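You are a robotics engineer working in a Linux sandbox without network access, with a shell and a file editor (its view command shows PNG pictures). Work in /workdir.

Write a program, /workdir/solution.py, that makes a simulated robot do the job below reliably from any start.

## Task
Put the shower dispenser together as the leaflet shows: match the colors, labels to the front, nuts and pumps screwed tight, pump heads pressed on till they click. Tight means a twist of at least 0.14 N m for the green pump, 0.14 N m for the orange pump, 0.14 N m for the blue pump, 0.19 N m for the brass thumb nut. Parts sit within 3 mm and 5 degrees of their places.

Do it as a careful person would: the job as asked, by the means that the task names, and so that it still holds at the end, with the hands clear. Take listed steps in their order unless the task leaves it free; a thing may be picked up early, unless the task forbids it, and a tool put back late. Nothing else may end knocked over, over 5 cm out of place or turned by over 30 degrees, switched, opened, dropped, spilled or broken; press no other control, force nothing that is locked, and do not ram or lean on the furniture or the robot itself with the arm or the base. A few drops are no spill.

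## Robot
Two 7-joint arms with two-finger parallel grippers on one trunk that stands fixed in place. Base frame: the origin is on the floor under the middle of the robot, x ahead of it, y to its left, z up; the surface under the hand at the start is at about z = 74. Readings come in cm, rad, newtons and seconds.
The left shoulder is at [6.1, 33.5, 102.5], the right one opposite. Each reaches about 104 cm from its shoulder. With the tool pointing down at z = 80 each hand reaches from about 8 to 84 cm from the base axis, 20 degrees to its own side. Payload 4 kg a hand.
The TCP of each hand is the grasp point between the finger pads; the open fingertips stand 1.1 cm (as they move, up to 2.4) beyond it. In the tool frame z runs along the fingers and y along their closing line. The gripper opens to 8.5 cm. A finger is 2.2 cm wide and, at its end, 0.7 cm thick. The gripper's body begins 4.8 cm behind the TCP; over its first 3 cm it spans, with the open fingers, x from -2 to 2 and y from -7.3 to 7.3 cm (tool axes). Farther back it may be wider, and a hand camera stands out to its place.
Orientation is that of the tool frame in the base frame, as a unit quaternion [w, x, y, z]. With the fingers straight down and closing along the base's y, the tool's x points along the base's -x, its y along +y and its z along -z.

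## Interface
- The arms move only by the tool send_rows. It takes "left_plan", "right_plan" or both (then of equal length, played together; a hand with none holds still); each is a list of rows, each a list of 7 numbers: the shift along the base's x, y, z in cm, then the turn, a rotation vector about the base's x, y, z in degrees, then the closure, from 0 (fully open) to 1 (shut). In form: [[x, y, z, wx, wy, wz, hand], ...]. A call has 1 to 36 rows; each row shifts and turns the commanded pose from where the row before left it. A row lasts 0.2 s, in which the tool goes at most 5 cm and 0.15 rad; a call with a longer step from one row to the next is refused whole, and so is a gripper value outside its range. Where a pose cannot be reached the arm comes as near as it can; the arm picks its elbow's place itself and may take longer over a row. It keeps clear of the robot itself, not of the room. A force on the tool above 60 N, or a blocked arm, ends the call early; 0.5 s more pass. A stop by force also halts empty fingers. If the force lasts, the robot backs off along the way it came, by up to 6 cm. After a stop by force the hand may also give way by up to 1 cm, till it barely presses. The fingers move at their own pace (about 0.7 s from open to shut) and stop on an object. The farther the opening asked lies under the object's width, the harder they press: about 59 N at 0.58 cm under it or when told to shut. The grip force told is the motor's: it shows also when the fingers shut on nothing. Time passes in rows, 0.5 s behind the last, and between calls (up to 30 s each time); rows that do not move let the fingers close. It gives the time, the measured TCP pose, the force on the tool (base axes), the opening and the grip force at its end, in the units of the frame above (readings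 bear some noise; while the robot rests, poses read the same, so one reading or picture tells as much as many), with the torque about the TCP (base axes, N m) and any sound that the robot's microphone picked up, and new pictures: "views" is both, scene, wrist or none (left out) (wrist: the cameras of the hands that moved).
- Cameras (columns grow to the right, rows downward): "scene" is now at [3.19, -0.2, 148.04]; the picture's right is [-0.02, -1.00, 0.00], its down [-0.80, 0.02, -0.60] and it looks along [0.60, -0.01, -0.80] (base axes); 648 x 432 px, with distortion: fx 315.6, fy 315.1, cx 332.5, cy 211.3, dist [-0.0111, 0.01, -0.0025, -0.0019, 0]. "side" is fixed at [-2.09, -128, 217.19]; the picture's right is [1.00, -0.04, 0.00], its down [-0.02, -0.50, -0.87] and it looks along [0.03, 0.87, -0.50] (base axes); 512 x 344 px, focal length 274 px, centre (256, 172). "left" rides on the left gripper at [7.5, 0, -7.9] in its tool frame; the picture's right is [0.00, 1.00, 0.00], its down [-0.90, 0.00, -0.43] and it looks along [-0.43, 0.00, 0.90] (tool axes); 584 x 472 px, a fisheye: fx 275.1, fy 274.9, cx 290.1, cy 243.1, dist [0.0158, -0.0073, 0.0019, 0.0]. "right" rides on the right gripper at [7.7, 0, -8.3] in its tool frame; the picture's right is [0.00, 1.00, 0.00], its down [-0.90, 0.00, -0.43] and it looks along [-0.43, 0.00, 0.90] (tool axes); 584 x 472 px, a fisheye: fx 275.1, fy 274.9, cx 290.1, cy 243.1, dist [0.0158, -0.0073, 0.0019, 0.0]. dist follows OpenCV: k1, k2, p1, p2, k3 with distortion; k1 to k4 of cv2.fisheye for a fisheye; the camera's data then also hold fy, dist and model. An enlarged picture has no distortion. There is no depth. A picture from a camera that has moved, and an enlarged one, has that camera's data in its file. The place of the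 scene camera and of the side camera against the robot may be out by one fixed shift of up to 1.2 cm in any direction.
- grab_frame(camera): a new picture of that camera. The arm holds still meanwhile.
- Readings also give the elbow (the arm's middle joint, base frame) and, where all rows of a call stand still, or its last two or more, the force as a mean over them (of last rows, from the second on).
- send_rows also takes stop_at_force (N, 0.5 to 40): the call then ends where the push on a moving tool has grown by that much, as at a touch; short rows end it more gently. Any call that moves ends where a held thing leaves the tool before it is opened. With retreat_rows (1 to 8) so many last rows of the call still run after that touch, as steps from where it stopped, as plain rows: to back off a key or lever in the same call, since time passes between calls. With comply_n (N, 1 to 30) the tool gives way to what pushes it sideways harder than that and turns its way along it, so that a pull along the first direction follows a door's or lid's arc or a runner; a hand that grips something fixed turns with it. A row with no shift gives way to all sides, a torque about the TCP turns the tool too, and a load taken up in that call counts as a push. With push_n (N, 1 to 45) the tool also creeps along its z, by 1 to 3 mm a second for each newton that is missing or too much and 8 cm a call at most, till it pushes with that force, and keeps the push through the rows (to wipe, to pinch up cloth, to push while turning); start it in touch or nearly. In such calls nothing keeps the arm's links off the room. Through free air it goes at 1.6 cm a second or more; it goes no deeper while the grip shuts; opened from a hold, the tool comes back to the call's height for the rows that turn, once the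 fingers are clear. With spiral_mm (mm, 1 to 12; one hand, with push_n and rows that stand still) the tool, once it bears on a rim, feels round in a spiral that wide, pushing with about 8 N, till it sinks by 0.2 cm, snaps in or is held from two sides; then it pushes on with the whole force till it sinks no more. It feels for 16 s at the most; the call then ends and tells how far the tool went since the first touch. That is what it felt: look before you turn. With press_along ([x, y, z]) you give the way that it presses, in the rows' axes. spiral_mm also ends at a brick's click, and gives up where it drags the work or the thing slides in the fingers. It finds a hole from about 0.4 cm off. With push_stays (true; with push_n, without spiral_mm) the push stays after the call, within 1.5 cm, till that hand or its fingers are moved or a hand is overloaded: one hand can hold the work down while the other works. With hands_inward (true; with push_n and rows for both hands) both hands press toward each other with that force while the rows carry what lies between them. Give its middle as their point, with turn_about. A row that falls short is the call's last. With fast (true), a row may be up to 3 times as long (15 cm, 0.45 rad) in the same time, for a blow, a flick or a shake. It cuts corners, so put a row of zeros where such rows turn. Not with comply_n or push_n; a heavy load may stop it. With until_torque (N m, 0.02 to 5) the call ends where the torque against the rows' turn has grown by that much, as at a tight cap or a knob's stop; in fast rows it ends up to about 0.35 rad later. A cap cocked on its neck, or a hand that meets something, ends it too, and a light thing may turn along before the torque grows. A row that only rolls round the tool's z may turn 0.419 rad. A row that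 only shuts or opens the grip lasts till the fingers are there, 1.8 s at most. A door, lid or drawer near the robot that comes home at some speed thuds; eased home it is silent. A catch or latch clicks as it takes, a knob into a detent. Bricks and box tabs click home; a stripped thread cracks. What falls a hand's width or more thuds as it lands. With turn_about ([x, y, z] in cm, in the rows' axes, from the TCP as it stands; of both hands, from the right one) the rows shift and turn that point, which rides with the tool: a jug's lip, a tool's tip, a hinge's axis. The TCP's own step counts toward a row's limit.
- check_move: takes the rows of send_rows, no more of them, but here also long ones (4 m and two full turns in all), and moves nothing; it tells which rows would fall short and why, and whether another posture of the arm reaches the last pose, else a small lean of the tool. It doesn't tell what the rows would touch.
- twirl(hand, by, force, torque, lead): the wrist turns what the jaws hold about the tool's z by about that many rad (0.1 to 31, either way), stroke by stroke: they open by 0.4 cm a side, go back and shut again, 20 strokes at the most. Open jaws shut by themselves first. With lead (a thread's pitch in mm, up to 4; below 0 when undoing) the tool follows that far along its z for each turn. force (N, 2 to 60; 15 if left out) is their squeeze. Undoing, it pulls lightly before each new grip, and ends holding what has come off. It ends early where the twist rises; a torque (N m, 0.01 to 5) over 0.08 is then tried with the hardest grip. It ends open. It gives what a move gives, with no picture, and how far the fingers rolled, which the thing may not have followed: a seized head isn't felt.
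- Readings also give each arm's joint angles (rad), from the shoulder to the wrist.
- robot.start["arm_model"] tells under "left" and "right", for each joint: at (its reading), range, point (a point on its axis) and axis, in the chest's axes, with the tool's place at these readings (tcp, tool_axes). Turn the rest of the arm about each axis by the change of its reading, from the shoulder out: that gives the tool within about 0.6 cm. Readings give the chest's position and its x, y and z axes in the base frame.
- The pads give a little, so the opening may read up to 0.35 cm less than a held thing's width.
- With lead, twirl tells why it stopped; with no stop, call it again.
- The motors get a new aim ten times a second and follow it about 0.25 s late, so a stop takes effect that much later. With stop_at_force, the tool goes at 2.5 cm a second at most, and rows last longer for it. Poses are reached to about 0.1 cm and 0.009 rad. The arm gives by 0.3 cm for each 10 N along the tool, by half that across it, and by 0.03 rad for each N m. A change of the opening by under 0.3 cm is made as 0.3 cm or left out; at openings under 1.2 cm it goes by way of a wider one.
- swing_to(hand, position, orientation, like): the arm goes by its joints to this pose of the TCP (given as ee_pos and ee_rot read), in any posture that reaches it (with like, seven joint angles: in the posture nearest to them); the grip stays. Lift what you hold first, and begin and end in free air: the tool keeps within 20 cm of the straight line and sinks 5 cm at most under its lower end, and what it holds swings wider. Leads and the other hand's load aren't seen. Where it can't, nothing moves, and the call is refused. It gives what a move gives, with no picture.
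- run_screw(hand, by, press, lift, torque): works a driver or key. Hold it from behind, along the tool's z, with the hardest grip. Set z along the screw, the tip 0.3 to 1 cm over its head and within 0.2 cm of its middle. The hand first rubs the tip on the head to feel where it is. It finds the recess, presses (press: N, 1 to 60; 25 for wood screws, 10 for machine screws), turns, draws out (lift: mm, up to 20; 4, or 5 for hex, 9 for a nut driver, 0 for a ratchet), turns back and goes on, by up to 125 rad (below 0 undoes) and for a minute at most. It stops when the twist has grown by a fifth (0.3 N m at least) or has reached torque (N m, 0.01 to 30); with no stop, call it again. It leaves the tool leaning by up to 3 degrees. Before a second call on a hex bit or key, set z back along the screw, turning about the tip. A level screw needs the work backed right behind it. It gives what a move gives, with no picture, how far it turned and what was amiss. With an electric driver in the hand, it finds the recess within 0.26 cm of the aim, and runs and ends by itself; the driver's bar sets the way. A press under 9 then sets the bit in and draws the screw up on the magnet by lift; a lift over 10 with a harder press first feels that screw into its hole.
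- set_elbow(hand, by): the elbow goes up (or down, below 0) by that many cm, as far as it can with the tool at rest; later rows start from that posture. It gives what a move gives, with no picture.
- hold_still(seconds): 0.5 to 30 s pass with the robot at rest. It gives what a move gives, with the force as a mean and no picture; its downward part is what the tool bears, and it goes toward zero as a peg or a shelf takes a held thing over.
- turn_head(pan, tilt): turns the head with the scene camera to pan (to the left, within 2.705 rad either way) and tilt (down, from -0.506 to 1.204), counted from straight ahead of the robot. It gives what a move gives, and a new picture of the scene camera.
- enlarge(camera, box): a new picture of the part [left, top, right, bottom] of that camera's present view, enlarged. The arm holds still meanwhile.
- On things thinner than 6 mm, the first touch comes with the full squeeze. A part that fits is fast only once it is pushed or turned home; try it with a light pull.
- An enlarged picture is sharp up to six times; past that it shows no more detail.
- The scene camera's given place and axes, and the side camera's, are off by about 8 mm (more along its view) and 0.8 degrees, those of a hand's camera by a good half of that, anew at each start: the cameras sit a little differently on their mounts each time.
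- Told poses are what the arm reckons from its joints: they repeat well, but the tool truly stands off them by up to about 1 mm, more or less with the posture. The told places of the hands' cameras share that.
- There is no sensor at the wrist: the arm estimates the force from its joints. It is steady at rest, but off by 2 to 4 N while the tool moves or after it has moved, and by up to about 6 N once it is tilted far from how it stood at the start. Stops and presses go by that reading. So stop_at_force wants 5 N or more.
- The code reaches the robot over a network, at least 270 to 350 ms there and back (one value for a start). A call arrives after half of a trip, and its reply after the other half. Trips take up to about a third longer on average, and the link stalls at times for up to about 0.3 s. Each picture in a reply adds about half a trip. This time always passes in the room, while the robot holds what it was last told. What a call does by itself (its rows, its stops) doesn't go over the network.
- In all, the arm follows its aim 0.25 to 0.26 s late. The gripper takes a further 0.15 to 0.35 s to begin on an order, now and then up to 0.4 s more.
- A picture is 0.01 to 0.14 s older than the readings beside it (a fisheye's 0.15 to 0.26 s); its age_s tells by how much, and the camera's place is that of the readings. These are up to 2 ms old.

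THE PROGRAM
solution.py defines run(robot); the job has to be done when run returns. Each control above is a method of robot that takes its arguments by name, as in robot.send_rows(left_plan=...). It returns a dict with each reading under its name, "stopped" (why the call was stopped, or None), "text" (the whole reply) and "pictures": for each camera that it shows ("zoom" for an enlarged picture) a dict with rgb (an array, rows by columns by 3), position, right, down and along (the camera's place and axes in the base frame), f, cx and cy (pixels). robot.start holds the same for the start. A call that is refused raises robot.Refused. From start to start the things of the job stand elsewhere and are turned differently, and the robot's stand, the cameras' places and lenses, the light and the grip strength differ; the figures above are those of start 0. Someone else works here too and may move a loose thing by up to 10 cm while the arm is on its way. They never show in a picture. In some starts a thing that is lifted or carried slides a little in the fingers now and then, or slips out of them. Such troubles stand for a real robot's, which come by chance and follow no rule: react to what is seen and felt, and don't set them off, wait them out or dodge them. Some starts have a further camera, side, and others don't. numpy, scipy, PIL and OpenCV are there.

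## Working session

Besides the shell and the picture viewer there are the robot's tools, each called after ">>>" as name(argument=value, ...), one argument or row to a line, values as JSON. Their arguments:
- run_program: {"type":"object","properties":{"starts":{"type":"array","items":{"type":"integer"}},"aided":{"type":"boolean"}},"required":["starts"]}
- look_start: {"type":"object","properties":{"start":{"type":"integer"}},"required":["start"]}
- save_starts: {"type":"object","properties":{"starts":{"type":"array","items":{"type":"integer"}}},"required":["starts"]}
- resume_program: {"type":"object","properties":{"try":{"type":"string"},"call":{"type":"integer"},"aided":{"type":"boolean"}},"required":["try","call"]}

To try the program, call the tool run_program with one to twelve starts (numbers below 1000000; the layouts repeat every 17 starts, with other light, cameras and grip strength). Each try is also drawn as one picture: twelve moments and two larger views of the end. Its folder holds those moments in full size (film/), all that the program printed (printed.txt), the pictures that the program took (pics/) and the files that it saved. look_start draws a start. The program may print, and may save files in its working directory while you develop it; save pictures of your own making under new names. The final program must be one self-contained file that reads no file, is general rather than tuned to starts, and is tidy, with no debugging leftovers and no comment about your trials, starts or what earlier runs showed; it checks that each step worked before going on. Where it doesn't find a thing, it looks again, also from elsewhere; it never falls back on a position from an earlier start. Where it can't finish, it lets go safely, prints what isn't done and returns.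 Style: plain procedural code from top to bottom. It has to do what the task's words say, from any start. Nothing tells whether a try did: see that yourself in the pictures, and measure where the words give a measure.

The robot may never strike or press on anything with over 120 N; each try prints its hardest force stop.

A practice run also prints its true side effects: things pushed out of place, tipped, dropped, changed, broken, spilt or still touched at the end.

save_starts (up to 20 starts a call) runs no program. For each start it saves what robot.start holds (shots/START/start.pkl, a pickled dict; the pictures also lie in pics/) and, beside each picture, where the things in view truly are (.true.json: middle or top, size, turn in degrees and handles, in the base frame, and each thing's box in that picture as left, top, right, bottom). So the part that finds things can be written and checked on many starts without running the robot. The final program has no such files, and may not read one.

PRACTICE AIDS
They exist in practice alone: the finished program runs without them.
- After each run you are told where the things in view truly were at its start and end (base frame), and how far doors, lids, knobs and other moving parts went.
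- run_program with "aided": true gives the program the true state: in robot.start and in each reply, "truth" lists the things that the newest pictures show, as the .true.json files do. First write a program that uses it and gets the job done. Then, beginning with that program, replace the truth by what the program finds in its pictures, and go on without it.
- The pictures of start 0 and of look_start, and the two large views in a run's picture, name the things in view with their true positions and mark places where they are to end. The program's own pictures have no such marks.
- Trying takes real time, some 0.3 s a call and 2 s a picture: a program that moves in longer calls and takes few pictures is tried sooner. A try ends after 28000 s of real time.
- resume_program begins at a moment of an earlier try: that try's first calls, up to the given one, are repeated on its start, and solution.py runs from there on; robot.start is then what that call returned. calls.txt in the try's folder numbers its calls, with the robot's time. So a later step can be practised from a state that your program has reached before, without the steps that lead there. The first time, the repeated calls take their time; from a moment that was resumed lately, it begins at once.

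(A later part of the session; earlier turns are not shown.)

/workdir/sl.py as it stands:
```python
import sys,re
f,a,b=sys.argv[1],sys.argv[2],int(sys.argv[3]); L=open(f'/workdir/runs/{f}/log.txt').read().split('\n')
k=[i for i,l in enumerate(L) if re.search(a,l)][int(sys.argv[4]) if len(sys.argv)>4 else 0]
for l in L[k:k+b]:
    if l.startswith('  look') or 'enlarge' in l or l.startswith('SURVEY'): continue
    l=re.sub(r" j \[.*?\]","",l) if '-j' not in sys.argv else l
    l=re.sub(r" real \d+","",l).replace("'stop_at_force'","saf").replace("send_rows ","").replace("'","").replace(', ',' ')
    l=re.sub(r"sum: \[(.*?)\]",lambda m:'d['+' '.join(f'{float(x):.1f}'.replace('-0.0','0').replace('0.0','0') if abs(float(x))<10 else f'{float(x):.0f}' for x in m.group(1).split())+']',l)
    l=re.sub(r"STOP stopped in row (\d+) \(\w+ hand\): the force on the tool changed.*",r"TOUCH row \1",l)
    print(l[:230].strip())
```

```bash
cd /workdir; for s in 42 43 45 46; do mkdir -p keep/017_start$s; cp -r runs/017_start$s/pics keep/017_start$s/zooms; done; python3 sl.py 017_start43 "INSTALL orange head" 110 | grep -vE "swing_to|^[0-9]+ . \{n: [0-9]+ d\[.*gap 8" | cut -c1-200; grep -E "^(TWIST|CRASH)" runs/017_start43/log.txt | cut -c1-260
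```

```text
INSTALL orange head
PLAN orange head right pitch 0.0 0.0 end [50.68 -6.24 90.22] cost 3.5
263 r {n: 11 d[17 -21 -1.3 0.4 0.2 53]} t 1332.9 p [61.98 -25.29 95.81] yaw 139.0 lean 0.1 F [-0.4 -0.8 1.1] Tz 0.16 gap 3.56 0.1
264 r {saf: 10 n: 6 d[0 -0.1 -16 0.1 0 -0.1]} t 1340.4 p [61.97 -25.36 80.28] yaw 138.9 lean 0.1 F [-0.4 -2.3 0.7] Tz -0.05 gap 3.56 0.0
FIT take orange head share [0.63 0.65 0.64 0.66 0.88 0.89 0.88 0.68 0.71 0.69 0.7] moved [0.12 -0.01 0.0] err [0.02 0.04 0.02] yaw -0.3 lean 0.0/0
266 r {saf: 8 n: 4 d[0.1 0 -3.5 0.1 0 -1.2]} t 1344.0 p [62.06 -25.28 76.67] yaw 137.5 lean 0.3 F [-0.6 -0.8 2.0] Tz -0.17 gap 3.56 0.1
267 r {n: 1 d[0 0 0 0 0 0]} t 1345.5 p [62.07 -25.29 76.72] yaw 137.5 lean 0.3 F [-0.5 -0.7 2.3] Tz -0.16 gap 2.29 44.4
268 r {n: 22 d[-11 19 19 -0.3 0 99]} t 1350.8 p [50.69 -6.25 95.99] yaw -123.4 lean 0.3 F [-1.6 -1.0 0.5] Tz 0.11 gap 2.29 44.8
269 r {saf: 10 n: 3 d[0 0 -0.1 0.1 0 -0.2]} t 1352.2 p [50.64 -6.3 95.99] yaw -123.5 lean 0.3 F [-0.8 -0.8 0.9] Tz 0.01 gap 2.29 45.1
LOAD orange head share [0.71 0.64 0.68 0.69 0.87 0.88 0.88 0.93 0.85 0.88 0.88] moved [0.06 0.01 -0.06 -0.06 -0.12 -11.79] err [0.01 0.05 0.15] yaw 11.2 lean 0.2/0
FIT set_down orange pump share [0.95] moved [0.01 -0.04 -0.0] err [-0.03 -0.08 0.07] yaw -0.0 lean 0.3/0
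271 r {saf: 8 n: 5 d[0 -0.1 -2.3 0.2 0.1 -12]} t 1355.6 p [50.59 -6.34 93.69] yaw -135.4 lean 0.3 F [-0.8 -1.4 1.2] Tz -0.15 gap 2.29 44.7
272 r {saf: 7 n: 10 d[0 0 -2.4 -0.3 0.1 0.1]} t 1358.0 p [50.67 -6.34 92.82] yaw -135.4 lean 0.3 F [-1.2 -0.8 0.4] Tz -0.03 gap 2.29 45.0  TOUCH row 7
DOWN orange head [0.07 0.01 -0.04]
LOAD orange head share [0.7 0.73 0.87 0.88 0.89 0.85 0.92 0.86 0.9 0.91 0.93] moved [-0.0 0.0 0.0 -0.02 0.02 -8.0] err [0.01 -0.0 0.07] yaw 19.3 lean 0.2/0
274 r {n: 5 d[-0.1 0 3.1 0.2 0.1 -7.9]} t 1360.8 p [50.53 -6.37 95.97] yaw -143.3 lean 0.2 F [-2.9 -1.4 1.6] Tz -0.07 gap 2.29 44.7
275 r {saf: 10 n: 3 d[0.1 0 -0.1 -0.1 0 -0.1]} t 1362.3 p [50.64 -6.38 95.86] yaw -143.3 lean 0.2 F [-3.4 -1.6 1.8] Tz -0.12 gap 2.29 44.9
LOAD orange head share [0.67 0.89 0.9 0.9 0.92 0.87 0.92 0.9 0.92 0.92 0.89] moved [0.0 0.0 -0.0 0.01 0.12 2.01] err [0.03 0.06 0.12] yaw 17.5 lean 0.2/0
FIT set_down orange pump share [0.97] moved [0.01 -0.04 -0.01] err [-0.02 -0.02 0.06] yaw 0.0 lean 0.3/0
277 r {saf: 8 n: 4 d[0 0 -2.1 -0.2 0.1 1.9]} t 1365.5 p [50.56 -6.33 93.69] yaw -141.8 lean 0.2 F [-2.1 -1.1 2.0] Tz -0.11 gap 2.29 44.4
278 r {saf: 7 n: 10 d[0.1 -0.1 -2.4 -0.2 0.1 0.5]} t 1368.0 p [50.65 -6.38 92.77] yaw -141.2 lean 0.3 F [-1.4 -1.1 1.6] Tz -0.06 gap 2.29 45.0  TOUCH row 8
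DOWN orange head [0.04 0.0 -0.09]
LOAD orange head share [0.75 0.84 0.85 0.86 0.84 0.82 0.85 0.84 0.88 0.91 0.87] moved [-0.01 -0.0 0.01 -0.05 -0.22 -25.26] err [-0.03 0.02 0.02] yaw 42.8 lean 0.3/0
280 r {n: 7 d[-0.1 0 3.2 0.3 -0.1 -25]} t 1371.2 p [50.63 -6.34 95.99] yaw -166.3 lean 0.4 F [-1.9 -1.9 0.4] Tz -0.04 gap 2.29 44.9
281 r {saf: 10 n: 3 d[0 0 -0.1 -0.1 -0.3 -0.3]} t 1372.7 p [50.58 -6.36 95.85] yaw -166.8 lean 0.3 F [-1.6 -1.5 0.2] Tz 0.07 gap 2.29 45.2
LOAD orange head share [0.79 0.84 0.78 0.83 0.79 0.81 0.83 0.81 0.81 0.78 0.79] moved [0.03 0.0 -0.03 0.01 0.16 -4.58] err [0.09 0.03 0.13] yaw 46.8 lean 0.4/0
FIT set_down orange pump share [0.96] moved [0.0 0.0 0.0] err [-0.02 -0.02 0.06] yaw -0.0 lean 0.3/0
283 r {saf: 8 n: 4 d[0 0 -2.2 0.1 0.4 -4.4]} t 1375.8 p [50.6 -6.32 93.66] yaw -171.2 lean 0.4 F [-1.7 -0.7 0.0] Tz -0.01 gap 2.29 45.1
284 r {saf: 7 n: 10 d[0 0 -2.4 -0.1 -0.2 0]} t 1378.3 p [50.59 -6.29 92.74] yaw -171.2 lean 0.3 F [-1.5 0.2 -0.2] Tz -0.12 gap 2.29 44.4  TOUCH row 8
DOWN orange head [0.02 0.06 -0.1]
LOAD orange head share [0.78 0.7 0.83 0.85 0.75 0.84 0.82 0.74 0.77 0.68 0.69] moved [0.0 0.01 -0.0 -0.01 0.14 1.93] err [0.04 0.0 0.12] yaw 45.5 lean 0.5/0
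286 r {n: 3 d[0 0 -0.8 0 0 0]} t 1380.8 p [50.59 -6.3 92.65] yaw -171.2 lean 0.5 F [-1.7 -0.2 10.3] Tz -0.03 gap 2.29 44.3
287 r {n: 3 d[0 0 -0.7 -0.1 0.1 0]} t 1382.3 p [50.69 -6.25 92.52] yaw -171.2 lean 0.5 F [-3.1 -1.2 18.1] Tz -0.08 gap 2.29 44.4
288 r {n: 3 d[-0.1 0 -0.7 0 0.2 0]} t 1383.7 p [50.7 -6.25 92.05] yaw -171.2 lean 0.5 F [-3.4 -1.4 23.0] Tz -0.13 gap 2.29 45.1   EXTRA {heard: snap}
289 r {n: 3 d[0.1 0 1.4 0.1 -0.4 0]} t 1385.2 p [50.56 -6.36 92.11] yaw -171.2 lean 0.3 F [-0.4 -0.4 1.8] Tz -0.08 gap 2.29 45.0
290 r {n: 1 d[0 0 0 0 0 0]} t 1386.8 p [50.55 -6.37 92.09] yaw -171.2 lean 0.3 F [-0.8 -0.9 1.6] Tz -0.1 gap 3.56 0.0
291 r {n: 6 d[0 0 5.0 0 0 0]} t 1388.8 p [50.58 -6.37 97.13] yaw -171.2 lean 0.3 F [-0.7 -1.1 1.0] Tz -0.06 gap 3.56 0.1
FIT look_at_seated orange head share [0.66 0.66 0.65 0.71 0.7 0.64 0.66 0.64 0.65 0.64 0.65] moved [-0.02 0.07 0.04] err [-0.02 -0.0 0.13] yaw 38.1 lean 0.2/1
TROUBLE the orange head does not face the front
293 r {n: 1 d[0 0 0 0 0 0]} t 1391.4 p [50.57 -6.37 97.12] yaw -171.2 lean 0.3 F [-0.7 -1.1 1.1] Tz -0.08 gap 4.96 0.0
294 r {n: 4 d[0 0 11 0 0 0]} t 1393.1 p [50.57 -6.4 108.05] yaw -171.2 lean 0.3 F [-1.0 -1.9 0.7] Tz -0.08 gap 4.96 0.1
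296 l {n: 1 d[0 0 0 0 0 0]} t 1397.2 p [51.99 35.99 108.02] yaw 179.8 lean 0.1 F [-0.7 -2.0 0.2] Tz -0.03 gap 6.08 0.1
cpu 23.29
INSTALL orange head
INSTALL blue head
PLAN blue head right pitch 0.0 0.0 end [56.68 -8.28 90.2] cost 0.48
311 r {n: 15 d[4.3 -13 -12 0.3 -0.2 80]} t 1469.0 p [58.32 -39.58 95.87] yaw -155.2 lean 0.1 F [-2.1 -2.0 2.2] Tz -0.26 gap 3.69 0.1
312 r {saf: 10 n: 6 d[-0.1 0.1 -16 0.1 0 0.3]} t 1476.5 p [58.22 -39.47 80.29] yaw -154.8 lean 0.3 F [-2.3 1.3 0.5] Tz 0.06 gap 3.69 0.2
FIT take blue head share [0.65 0.72 0.72 0.71 0.88 0.88 0.88 0.74 0.76 0.78 0.76] moved [0.06 -0.13 -0.0] err [-0.03 -0.03 0.03] yaw -0.3 lean 0.0/0
314 r {saf: 8 n: 4 d[0.1 -0.2 -3.5 -0.2 0.1 -2.5]} t 1480.0 p [58.25 -39.67 76.72] yaw -157.2 lean 0.3 F [-0.8 -1.5 0.6] Tz -0.09 gap 3.69 0.0
315 r {n: 1 d[0 0 0 0 0 0]} t 1481.7 p [58.28 -39.67 76.79] yaw -157.2 lean 0.3 F [-0.7 -1.6 1.0] Tz -0.09 gap 2.29 44.8
316 r {n: 15 d[-1.6 31 19 0.2 0.1 34]} t 1485.7 p [56.7 -8.27 96.01] yaw -123.7 lean 0.3 F [-1.3 -1.5 -0.2] Tz -0.02 gap 2.29 45.1
317 r {saf: 10 n: 3 d[0 0 -0.1 -0.3 -0.1 0]} t 1487.2 p [56.68 -8.35 96.0] yaw -123.7 lean 0.3 F [-1.3 -1.4 0.4] Tz -0.1 gap 2.29 45.1
LOAD blue head share [0.74 0.64 0.63 0.66 0.89 0.89 0.89 0.9 0.89 0.92 0.92] moved [0.06 0.01 -0.05 0.03 -0.17 -0.25] err [0.01 -0.01 0.09] yaw 0.6 lean 0.3/0
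FIT set_down blue pump share [0.92] moved [-0.12 0.01 -0.01] err [-0.04 -0.07 0.04] yaw -0.0 lean 0.0/0
319 r {saf: 8 n: 4 d[-0.2 0 -2.2 0.2 -0.2 -0.2]} t 1490.4 p [56.43 -8.31 93.81] yaw -123.7 lean 0.3 F [-1.0 -2.0 -0.4] Tz -0.15 gap 2.29 44.8
320 r {saf: 7 n: 10 d[0.1 0 -2.5 -0.2 0.3 -0.2]} t 1492.7 p [56.61 -8.32 92.91] yaw -124.2 lean 0.3 F [-1.4 -2.2 0.2] Tz -0.11 gap 2.29 44.7  TOUCH row 7
DOWN blue head [0.1 0.02 0.0]
LOAD blue head share [0.74 0.64 0.66 0.67 0.85 0.85 0.84 0.88 0.87 0.87 0.92] moved [0.0 -0.0 -0.0 0.01 0.09 -0.04] err [0.04 0.02 -0.0] yaw 0.1 lean 0.2/0
322 r {n: 3 d[0 0 -0.7 0 0 0]} t 1495.1 p [56.63 -8.31 92.86] yaw -124.2 lean 0.4 F [-1.6 -2.2 10.5] Tz -0.07 gap 2.29 44.9
323 r {n: 3 d[0 0 -0.7 -0.1 0.4 0]} t 1496.5 p [56.7 -8.26 92.67] yaw -124.2 lean 0.1 F [-2.9 -2.3 17.3] Tz -0.1 gap 2.29 45.5
324 r {n: 3 d[-0.1 0 -0.7 -0.1 0 0]} t 1498.0 p [56.68 -8.25 92.56] yaw -124.2 lean 0.3 F [-3.0 -2.6 25.9] Tz -0.04 gap 2.29 44.6
325 r {n: 3 d[-0.1 -0.1 -0.6 -0.1 0.3 0]} t 1499.6 p [56.68 -8.25 92.0] yaw -124.2 lean 0.5 F [-3.1 -2.7 26.4] Tz -0.2 gap 2.29 44.8   EXTRA {heard: snap}
326 r {n: 3 d[0.1 0.1 1.9 0.4 -0.7 0]} t 1501.1 p [56.57 -8.34 92.03] yaw -124.2 lean 0.3 F [-1.2 -2.0 1.8] Tz -0.17 gap 2.29 44.3
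327 r {n: 1 d[0 0 0 0 0 0]} t 1502.6 p [56.56 -8.35 92.03] yaw -124.2 lean 0.2 F [-1.4 -2.4 1.0] Tz -0.18 gap 3.56 0.0
328 r {n: 6 d[0 0 5.0 0 0 0]} t 1504.6 p [56.55 -8.35 97.05] yaw -124.2 lean 0.3 F [-3.1 -1.6 1.2] Tz -0.07 gap 3.56 0.0
FIT look_at_seated blue head share [0.64 0.65 0.66 0.68 0.87 0.87 0.87 0.7 0.62 0.65 0.7] moved [-0.04 -0.02 0.15] err [-0.03 -0.02 0.07] yaw -0.1 lean 0.2/0
330 r {n: 1 d[0 0 0 0 0 0]} t 1507.2 p [56.55 -8.35 97.04] yaw -124.2 lean 0.2 F [-3.1 -1.6 1.2] Tz -0.06 gap 4.96 0.1
331 r {n: 4 d[0 0 11 0 0 0]} t 1508.9 p [56.51 -8.36 108.05] yaw -124.2 lean 0.1 F [-1.0 -1.4 0.8] Tz -0.14 gap 4.96 0.1
END
PLAN blue head right pitch 0.2 0.0 end [56.56 -8.27 90.19] cost 3.4
333 r {n: 12 d[4.6 28 -12 -0.3 0.4 56]} t 1515.0 p [56.63 -8.26 95.76] yaw -123.8 lean 0.8 F [-0.6 -0.5 1.0] Tz -0.12 gap 3.69 0.0
334 r {saf: 10 n: 3 d[0 0 0 0.4 -0.5 -0.3]} t 1516.4 p [56.55 -8.32 95.87] yaw -123.8 lean 0.2 F [-0.1 -0.6 0.8] Tz -0.18 gap 3.69 0.1
FIT take blue head share [0.63 0.64 0.69 0.71 0.91 0.91 0.92 0.69 0.69 0.67 0.74] moved [-0.01 -0.0 -0.0] err [-0.04 -0.03 0.07] yaw -0.0 lean 0.2/0
336 r {saf: 8 n: 4 d[0 0 -3.7 0 0.2 -0.2]} t 1520.1 p [56.56 -8.27 92.06] yaw -124.3 lean 0.1 F [-2.3 -2.8 0.9] Tz -0.13 gap 3.69 0.1
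337 r {n: 1 d[0 0 0 0 0 0]} t 1521.8 p [56.55 -8.26 92.16] yaw -124.3 lean 0.1 F [-2.3 -2.8 1.3] Tz -0.13 gap 2.29 44.9
TWIST gripped -0.13 1.3 -124.31 [('blue body', -18.0, 81.4), ('pump head', -19.0, 90.3), ('pump head', -66.0, 90.3), ('blue pump', -100.0, 84.6), ('pump head', -19.0, 90.3)]
TWIST -5 -0.13 0.3 -129.07 [('blue body', -20.0, 81.4), ('pump head', -19.0, 90.3), ('pump head', -66.0, 90.3), ('blue pump', -102.0, 84.6), ('pump head', -24.0, 90.3)]
TWIST -5 -0.08 1.2 -134.1 [('blue body', -20.0, 81.4), ('pump head', -19.0, 90.3), ('pump head', -66.0, 90.3), ('blue pump', -102.0, 84.6), ('pump head', -29.0, 90.3)]
TWIST -5 0.02 0.1 -139.14 [('blue body', -20.0, 81.4), ('pump head', -19.0, 90.3), ('pump head', -66.0, 90.3), ('blue pump', -102.0, 84.6), ('pump head', -34.0, 90.3)]
TWIST 5 -0.21 0.9 -134.61 [('blue body', -17.0, 81.4), ('pump head', -19.0, 90.3), ('pump head', -66.0, 90.3), ('blue pump', -98.0, 84.6), ('pump head', -29.0, 90.3)]
TWIST 5 -0.05 0.2 -129.33 [('blue body', -17.0, 81.4), ('pump head', -19.0, 90.3), ('pump head', -66.0, 90.3), ('blue pump', -98.0, 84.6), ('pump head', -24.0, 90.3)]
TWIST 5 -0.19 -0.2 -124.56 [('blue body', -17.0, 81.4), ('pump head', -19.0, 90.3), ('pump head', -66.0, 90.3), ('blue pump', -98.0, 84.6), ('pump head', -19.0, 90.3)]
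TWIST 5 -0.18 -0.8 -119.43 [('blue body', -17.0, 81.4), ('pump head', -19.0, 90.3), ('pump head', -66.0, 90.3), ('blue pump', -98.0, 84.6), ('pump head', -14.0, 90.3)]
TWIST 5 -0.31 -0.4 -114.4 [('blue body', -17.0, 81.4), ('pump head', -19.0, 90.3), ('pump head', -66.0, 90.3), ('blue pump', -98.0, 84.6), ('pump head', -9.0, 90.3)]
TWIST 5 -0.15 0.0 -109.54 [('blue body', -17.0, 81.4), ('pump head', -19.0, 90.3), ('pump head', -66.0, 90.3), ('blue pump', -98.0, 84.6), ('pump head', -4.0, 90.3)]
TWIST -5 -0.11 1.4 -114.08 [('blue body', -20.0, 81.4), ('pump head', -19.0, 90.3), ('pump head', -66.0, 90.3), ('blue pump', -102.0, 84.6), ('pump head', -9.0, 90.3)]
TWIST -5 0.06 1.4 -119.33 [('blue body', -20.0, 81.4), ('pump head', -19.0, 90.3), ('pump head', -66.0, 90.3), ('blue pump', -102.0, 84.6), ('pump head', -14.0, 90.3)]
TWIST -5 -0.15 1.5 -124.05 [('blue body', -20.0, 81.4), ('pump head', -19.0, 90.3), ('pump head', -66.0, 90.3), ('blue pump', -102.0, 84.6), ('pump head', -19.0, 90.3)]
TWIST up -0.18 0.6 -124.05 [('blue body', -20.0, 81.7), ('pump head', -19.0, 90.3), ('pump head', -66.0, 90.3), ('blue pump', -102.0, 84.9), ('pump head', -19.0, 90.6)]
TWIST up -0.21 -4.3 -124.05 [('blue body', -20.0, 81.8), ('pump head', -19.0, 90.3), ('pump head', -66.0, 90.3), ('blue pump', -102.0, 84.9), ('pump head', -19.0, 90.7)]
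TWIST up -0.18 -11.4 -124.05 [('blue body', -20.0, 81.8), ('pump head', -19.0, 90.3), ('pump head', -66.0, 90.4), ('blue pump', -102.0, 85.0), ('pump head', -18.0, 90.8)]
TWIST up -0.16 -13.8 -124.05 [('blue body', -20.0, 82.0), ('pump head', -19.0, 90.4), ('pump head', -66.0, 90.5), ('blue pump', -102.0, 85.2), ('pump head', -18.0, 91.0)]
```

```bash
cd /workdir; python3 sl.py 017_start42 "INSTALL green head" 190 | grep -E "^(INSTALL|PLAN|FIT|LOAD|DOWN|TROUBLE|EXAMINE)|heard|gap 2.[0-9]+ [3-6]" | sed -E 's/share \[[^]]*\]//' | grep -vE "\{n: 3 d" | cut -c1-170
```

```text
INSTALL green head
PLAN green head right pitch 0.0 0.0 end [60.9 3.98 90.22] cost 0.22
FIT take green head  moved [-0.01 0.07 0.0] err [0.15 0.08 -0.01] yaw 0.2 lean 0.0/0
266 r {n: 1 d[0 0 0 0 0 0]} t 1333.7 p [50.65 -11.97 76.7] yaw -130.6 lean 0.3 F [-2.2 -2.6 0.3] Tz 0.08 gap 2.29 53.6
267 r {n: 12 d[10 16 19 0.1 0.1 -29]} t 1337.0 p [60.92 3.98 96.01] yaw -160.0 lean 0.1 F [-2.3 -1.6 -1.6] Tz -0.05 gap 2.29 53.5
LOAD green head  moved [0.03 0.0 -0.07 -0.02 0.84 0.32] err [0.23 -0.03 0.07] yaw -0.3 lean 1.2/0
FIT set_down green pump  moved [0.19 0.05 -0.0] err [0.19 0.05 0.07] yaw 0.0 lean 0.2/0
269 r {saf: 8 n: 4 d[0.2 0.1 -2.3 -0.4 1.1 0.3]} t 1340.1 p [61.08 3.98 93.73] yaw -159.5 lean 0.9 F [-0.8 -2.1 -1.5] Tz 0.04 gap 2.29 53.2
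270 r {saf: 7 n: 10 d[0.1 0.1 -2.5 0 0.1 -0.2]} t 1342.4 p [61.22 4.16 92.85] yaw -160.0 lean 1.1 F [-1.5 -2.4 -1.6] Tz -0.01 gap 2.29 53.4  TOUCH row 8
DOWN green head [0.08 0.1 -0.01]
LOAD green head  moved [0.0 -0.0 -0.0 -0.06 -0.02 -0.22] err [0.19 0.02 0.12] yaw -0.1 lean 0.2/1
FIT look_at_seated green head  moved [-0.16 -0.1 0.15] err [0.24 -0.01 0.11] yaw 0.3 lean 0.4/1
INSTALL orange head
PLAN orange head right pitch 0.0 0.0 end [61.42 -2.17 90.26] cost 2.37
FIT take orange head  moved [-0.1 0.06 0.0] err [0.06 -0.06 -0.02] yaw -0.2 lean 0.0/0
284 r {n: 1 d[0 0 0 0 0 0]} t 1370.8 p [53.65 -24.87 76.78] yaw 133.8 lean 0.2 F [-1.5 -1.9 1.2] Tz -0.01 gap 2.29 53.9
285 r {n: 13 d[7.8 23 19 -0.2 0.1 36]} t 1374.2 p [61.46 -2.17 95.95] yaw 170.0 lean 0.3 F [-2.0 -2.2 0.2] Tz 0.1 gap 2.29 53.7
LOAD orange head  moved [0.03 0.0 -0.08 0.03 0.63 0.1] err [0.19 -0.0 0.03] yaw -0.1 lean 0.9/0
FIT set_down orange pump  moved [0.22 0.0 -0.0] err [0.24 -0.05 0.1] yaw -0.0 lean 0.2/0
287 r {saf: 8 n: 4 d[0.2 0 -2.1 0.3 0.8 0.1]} t 1377.1 p [61.66 -2.16 93.88] yaw 170.5 lean 0.9 F [-0.9 -2.0 0.8] Tz -0.02 gap 2.29 54.1
288 r {saf: 7 n: 10 d[0 0 -2.5 0.2 -0.2 -0.4]} t 1379.6 p [61.69 -2.14 92.86] yaw 170.0 lean 0.8 F [0.0 -0.9 0.3] Tz 0.03 gap 2.29 54.0  TOUCH row 8
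DOWN orange head [0.04 0.05 -0.12]
LOAD orange head  moved [0.01 -0.0 -0.01 0.11 0.03 0.08] err [0.19 -0.03 0.04] yaw -0.2 lean 0.7/1
FIT look_at_seated orange head  moved [-0.11 -0.05 0.12] err [0.22 -0.05 0.11] yaw -0.0 lean 0.4/0
INSTALL blue head
PLAN blue head right pitch 0.0 0.0 end [62.13 -8.22 90.25] cost 0.98
FIT take blue head  moved [0.13 -0.02 0.0] err [0.11 -0.04 -0.01] yaw 0.0 lean 0.0/0
302 r {n: 1 d[0 0 0 0 0 0]} t 1407.5 p [45.39 -36.97 76.77] yaw -159.2 lean 0.3 F [-1.3 -2.2 -1.4] Tz 0.06 gap 2.29 53.4
303 r {n: 15 d[17 29 19 -0.2 0 -31]} t 1411.3 p [62.22 -8.22 96.03] yaw 169.9 lean 0.3 F [-1.5 -2.5 -2.7] Tz -0.01 gap 2.32 53.8
LOAD blue head share [0.22 0.25 0.22 0.21 0.21 0.18 0.26 0.32 0.33 0.37 0.39 0.27 0.2 0.22 0.21 0.25 0.34 0.28 0.27 0.32 0.31 0.26 0.16 0.18 0.16 0.09 0.19 0.11 0.13 0.16
TROUBLE cannot make out the blue head in the right hand
305 r {n: 11 d[-17 -29 0 0.1 -0.1 31]} t 1429.1 p [45.43 -36.96 96.0] yaw -159.0 lean 0.3 F [-0.8 -0.3 -1.5] Tz -0.07 gap 2.32 53.7
306 r {saf: 10 n: 5 d[0 0 -10 -0.2 0.3 0.1]} t 1434.5 p [45.34 -36.97 85.76] yaw -159.0 lean 0.3 F [-0.1 -1.6 -0.6] Tz 0.03 gap 2.32 53.4
307 r {saf: 7 n: 8 d[0.1 0 -7.5 0 -0.3 0.1]} t 1438.5 p [45.44 -36.96 79.19] yaw -159.0 lean 0.3 F [-1.7 -2.7 0.4] Tz 0.05 gap 2.32 53.2  TOUCH row 7
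INSTALL blue head
EXAMINE blue head [0:1.58 85:1.85 85:1.57 180:1.69] [48.08 -36.91 74.97] err [0.43 0.0 0.15] lean 84.9/85
PLAN blue head right pitch 28.0 56.9 end [48.7 -30.0 73.86] cost 6.59
FIT take blue head  moved [-0.02 -0.03 0.01] err [0.41 -0.02 0.17] lean 84.9/85
EXAMINE blue head [0:1.94 85:1.54 85:1.63 180:1.58] [49.0 -30.4 73.87] err [0.15 -0.08 -0.13] yaw 0.6 lean 0.0/0
PLAN blue head right pitch 0.01 0.0 end [62.05 -8.37 90.23] cost 1.79
FIT take blue head  moved [0.04 0.05 0.01] err [0.19 -0.02 -0.12] yaw 0.5 lean 0.0/0
360 r {n: 1 d[0 0 0 0 0 0]} t 1648.8 p [49.09 -30.32 76.62] yaw -31.4 lean 0.3 F [-0.6 -0.9 0.4] Tz -0.01 gap 2.29 53.6
361 r {n: 30 d[13 22 19 0 0.5 -158]} t 1655.6 p [61.97 -8.47 95.94] yaw 170.9 lean 0.3 F [-1.2 -0.9 -1.2] Tz 0.0 gap 2.29 53.8
LOAD blue head  moved [0.11 0.0 -0.19 0.05 0.4 0.05] err [0.2 -0.02 0.09] yaw -0.1 lean 0.3/1
FIT set_down blue pump  moved [0.17 0.06 -0.0] err [0.23 -0.0 0.08] yaw -0.0 lean 0.2/0
363 r {saf: 8 n: 4 d[0.1 0.2 -2.3 -0.2 0.2 -0.1]} t 1658.5 p [62.08 -8.29 93.65] yaw 170.5 lean 0.3 F [-1.0 0.3 -1.2] Tz 0.05 gap 2.29 53.1
364 r {saf: 7 n: 10 d[0 0 -2.5 -0.2 0.2 0.4]} t 1661.1 p [62.21 -8.25 92.57] yaw 171.1 lean 0.4 F [-1.0 0.0 -0.8] Tz 0.0 gap 2.29 53.9  TOUCH row 9
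DOWN blue head [0.11 0.03 -0.21]
LOAD blue head  moved [0.02 -0.0 -0.02 0.04 0.08 -0.05] err [0.15 -0.02 0.04] yaw 0.1 lean 0.2/1
FIT look_at_seated blue head  moved [-0.07 -0.01 0.04] err [0.17 0.0 0.11] yaw 0.0 lean 0.3/1
```

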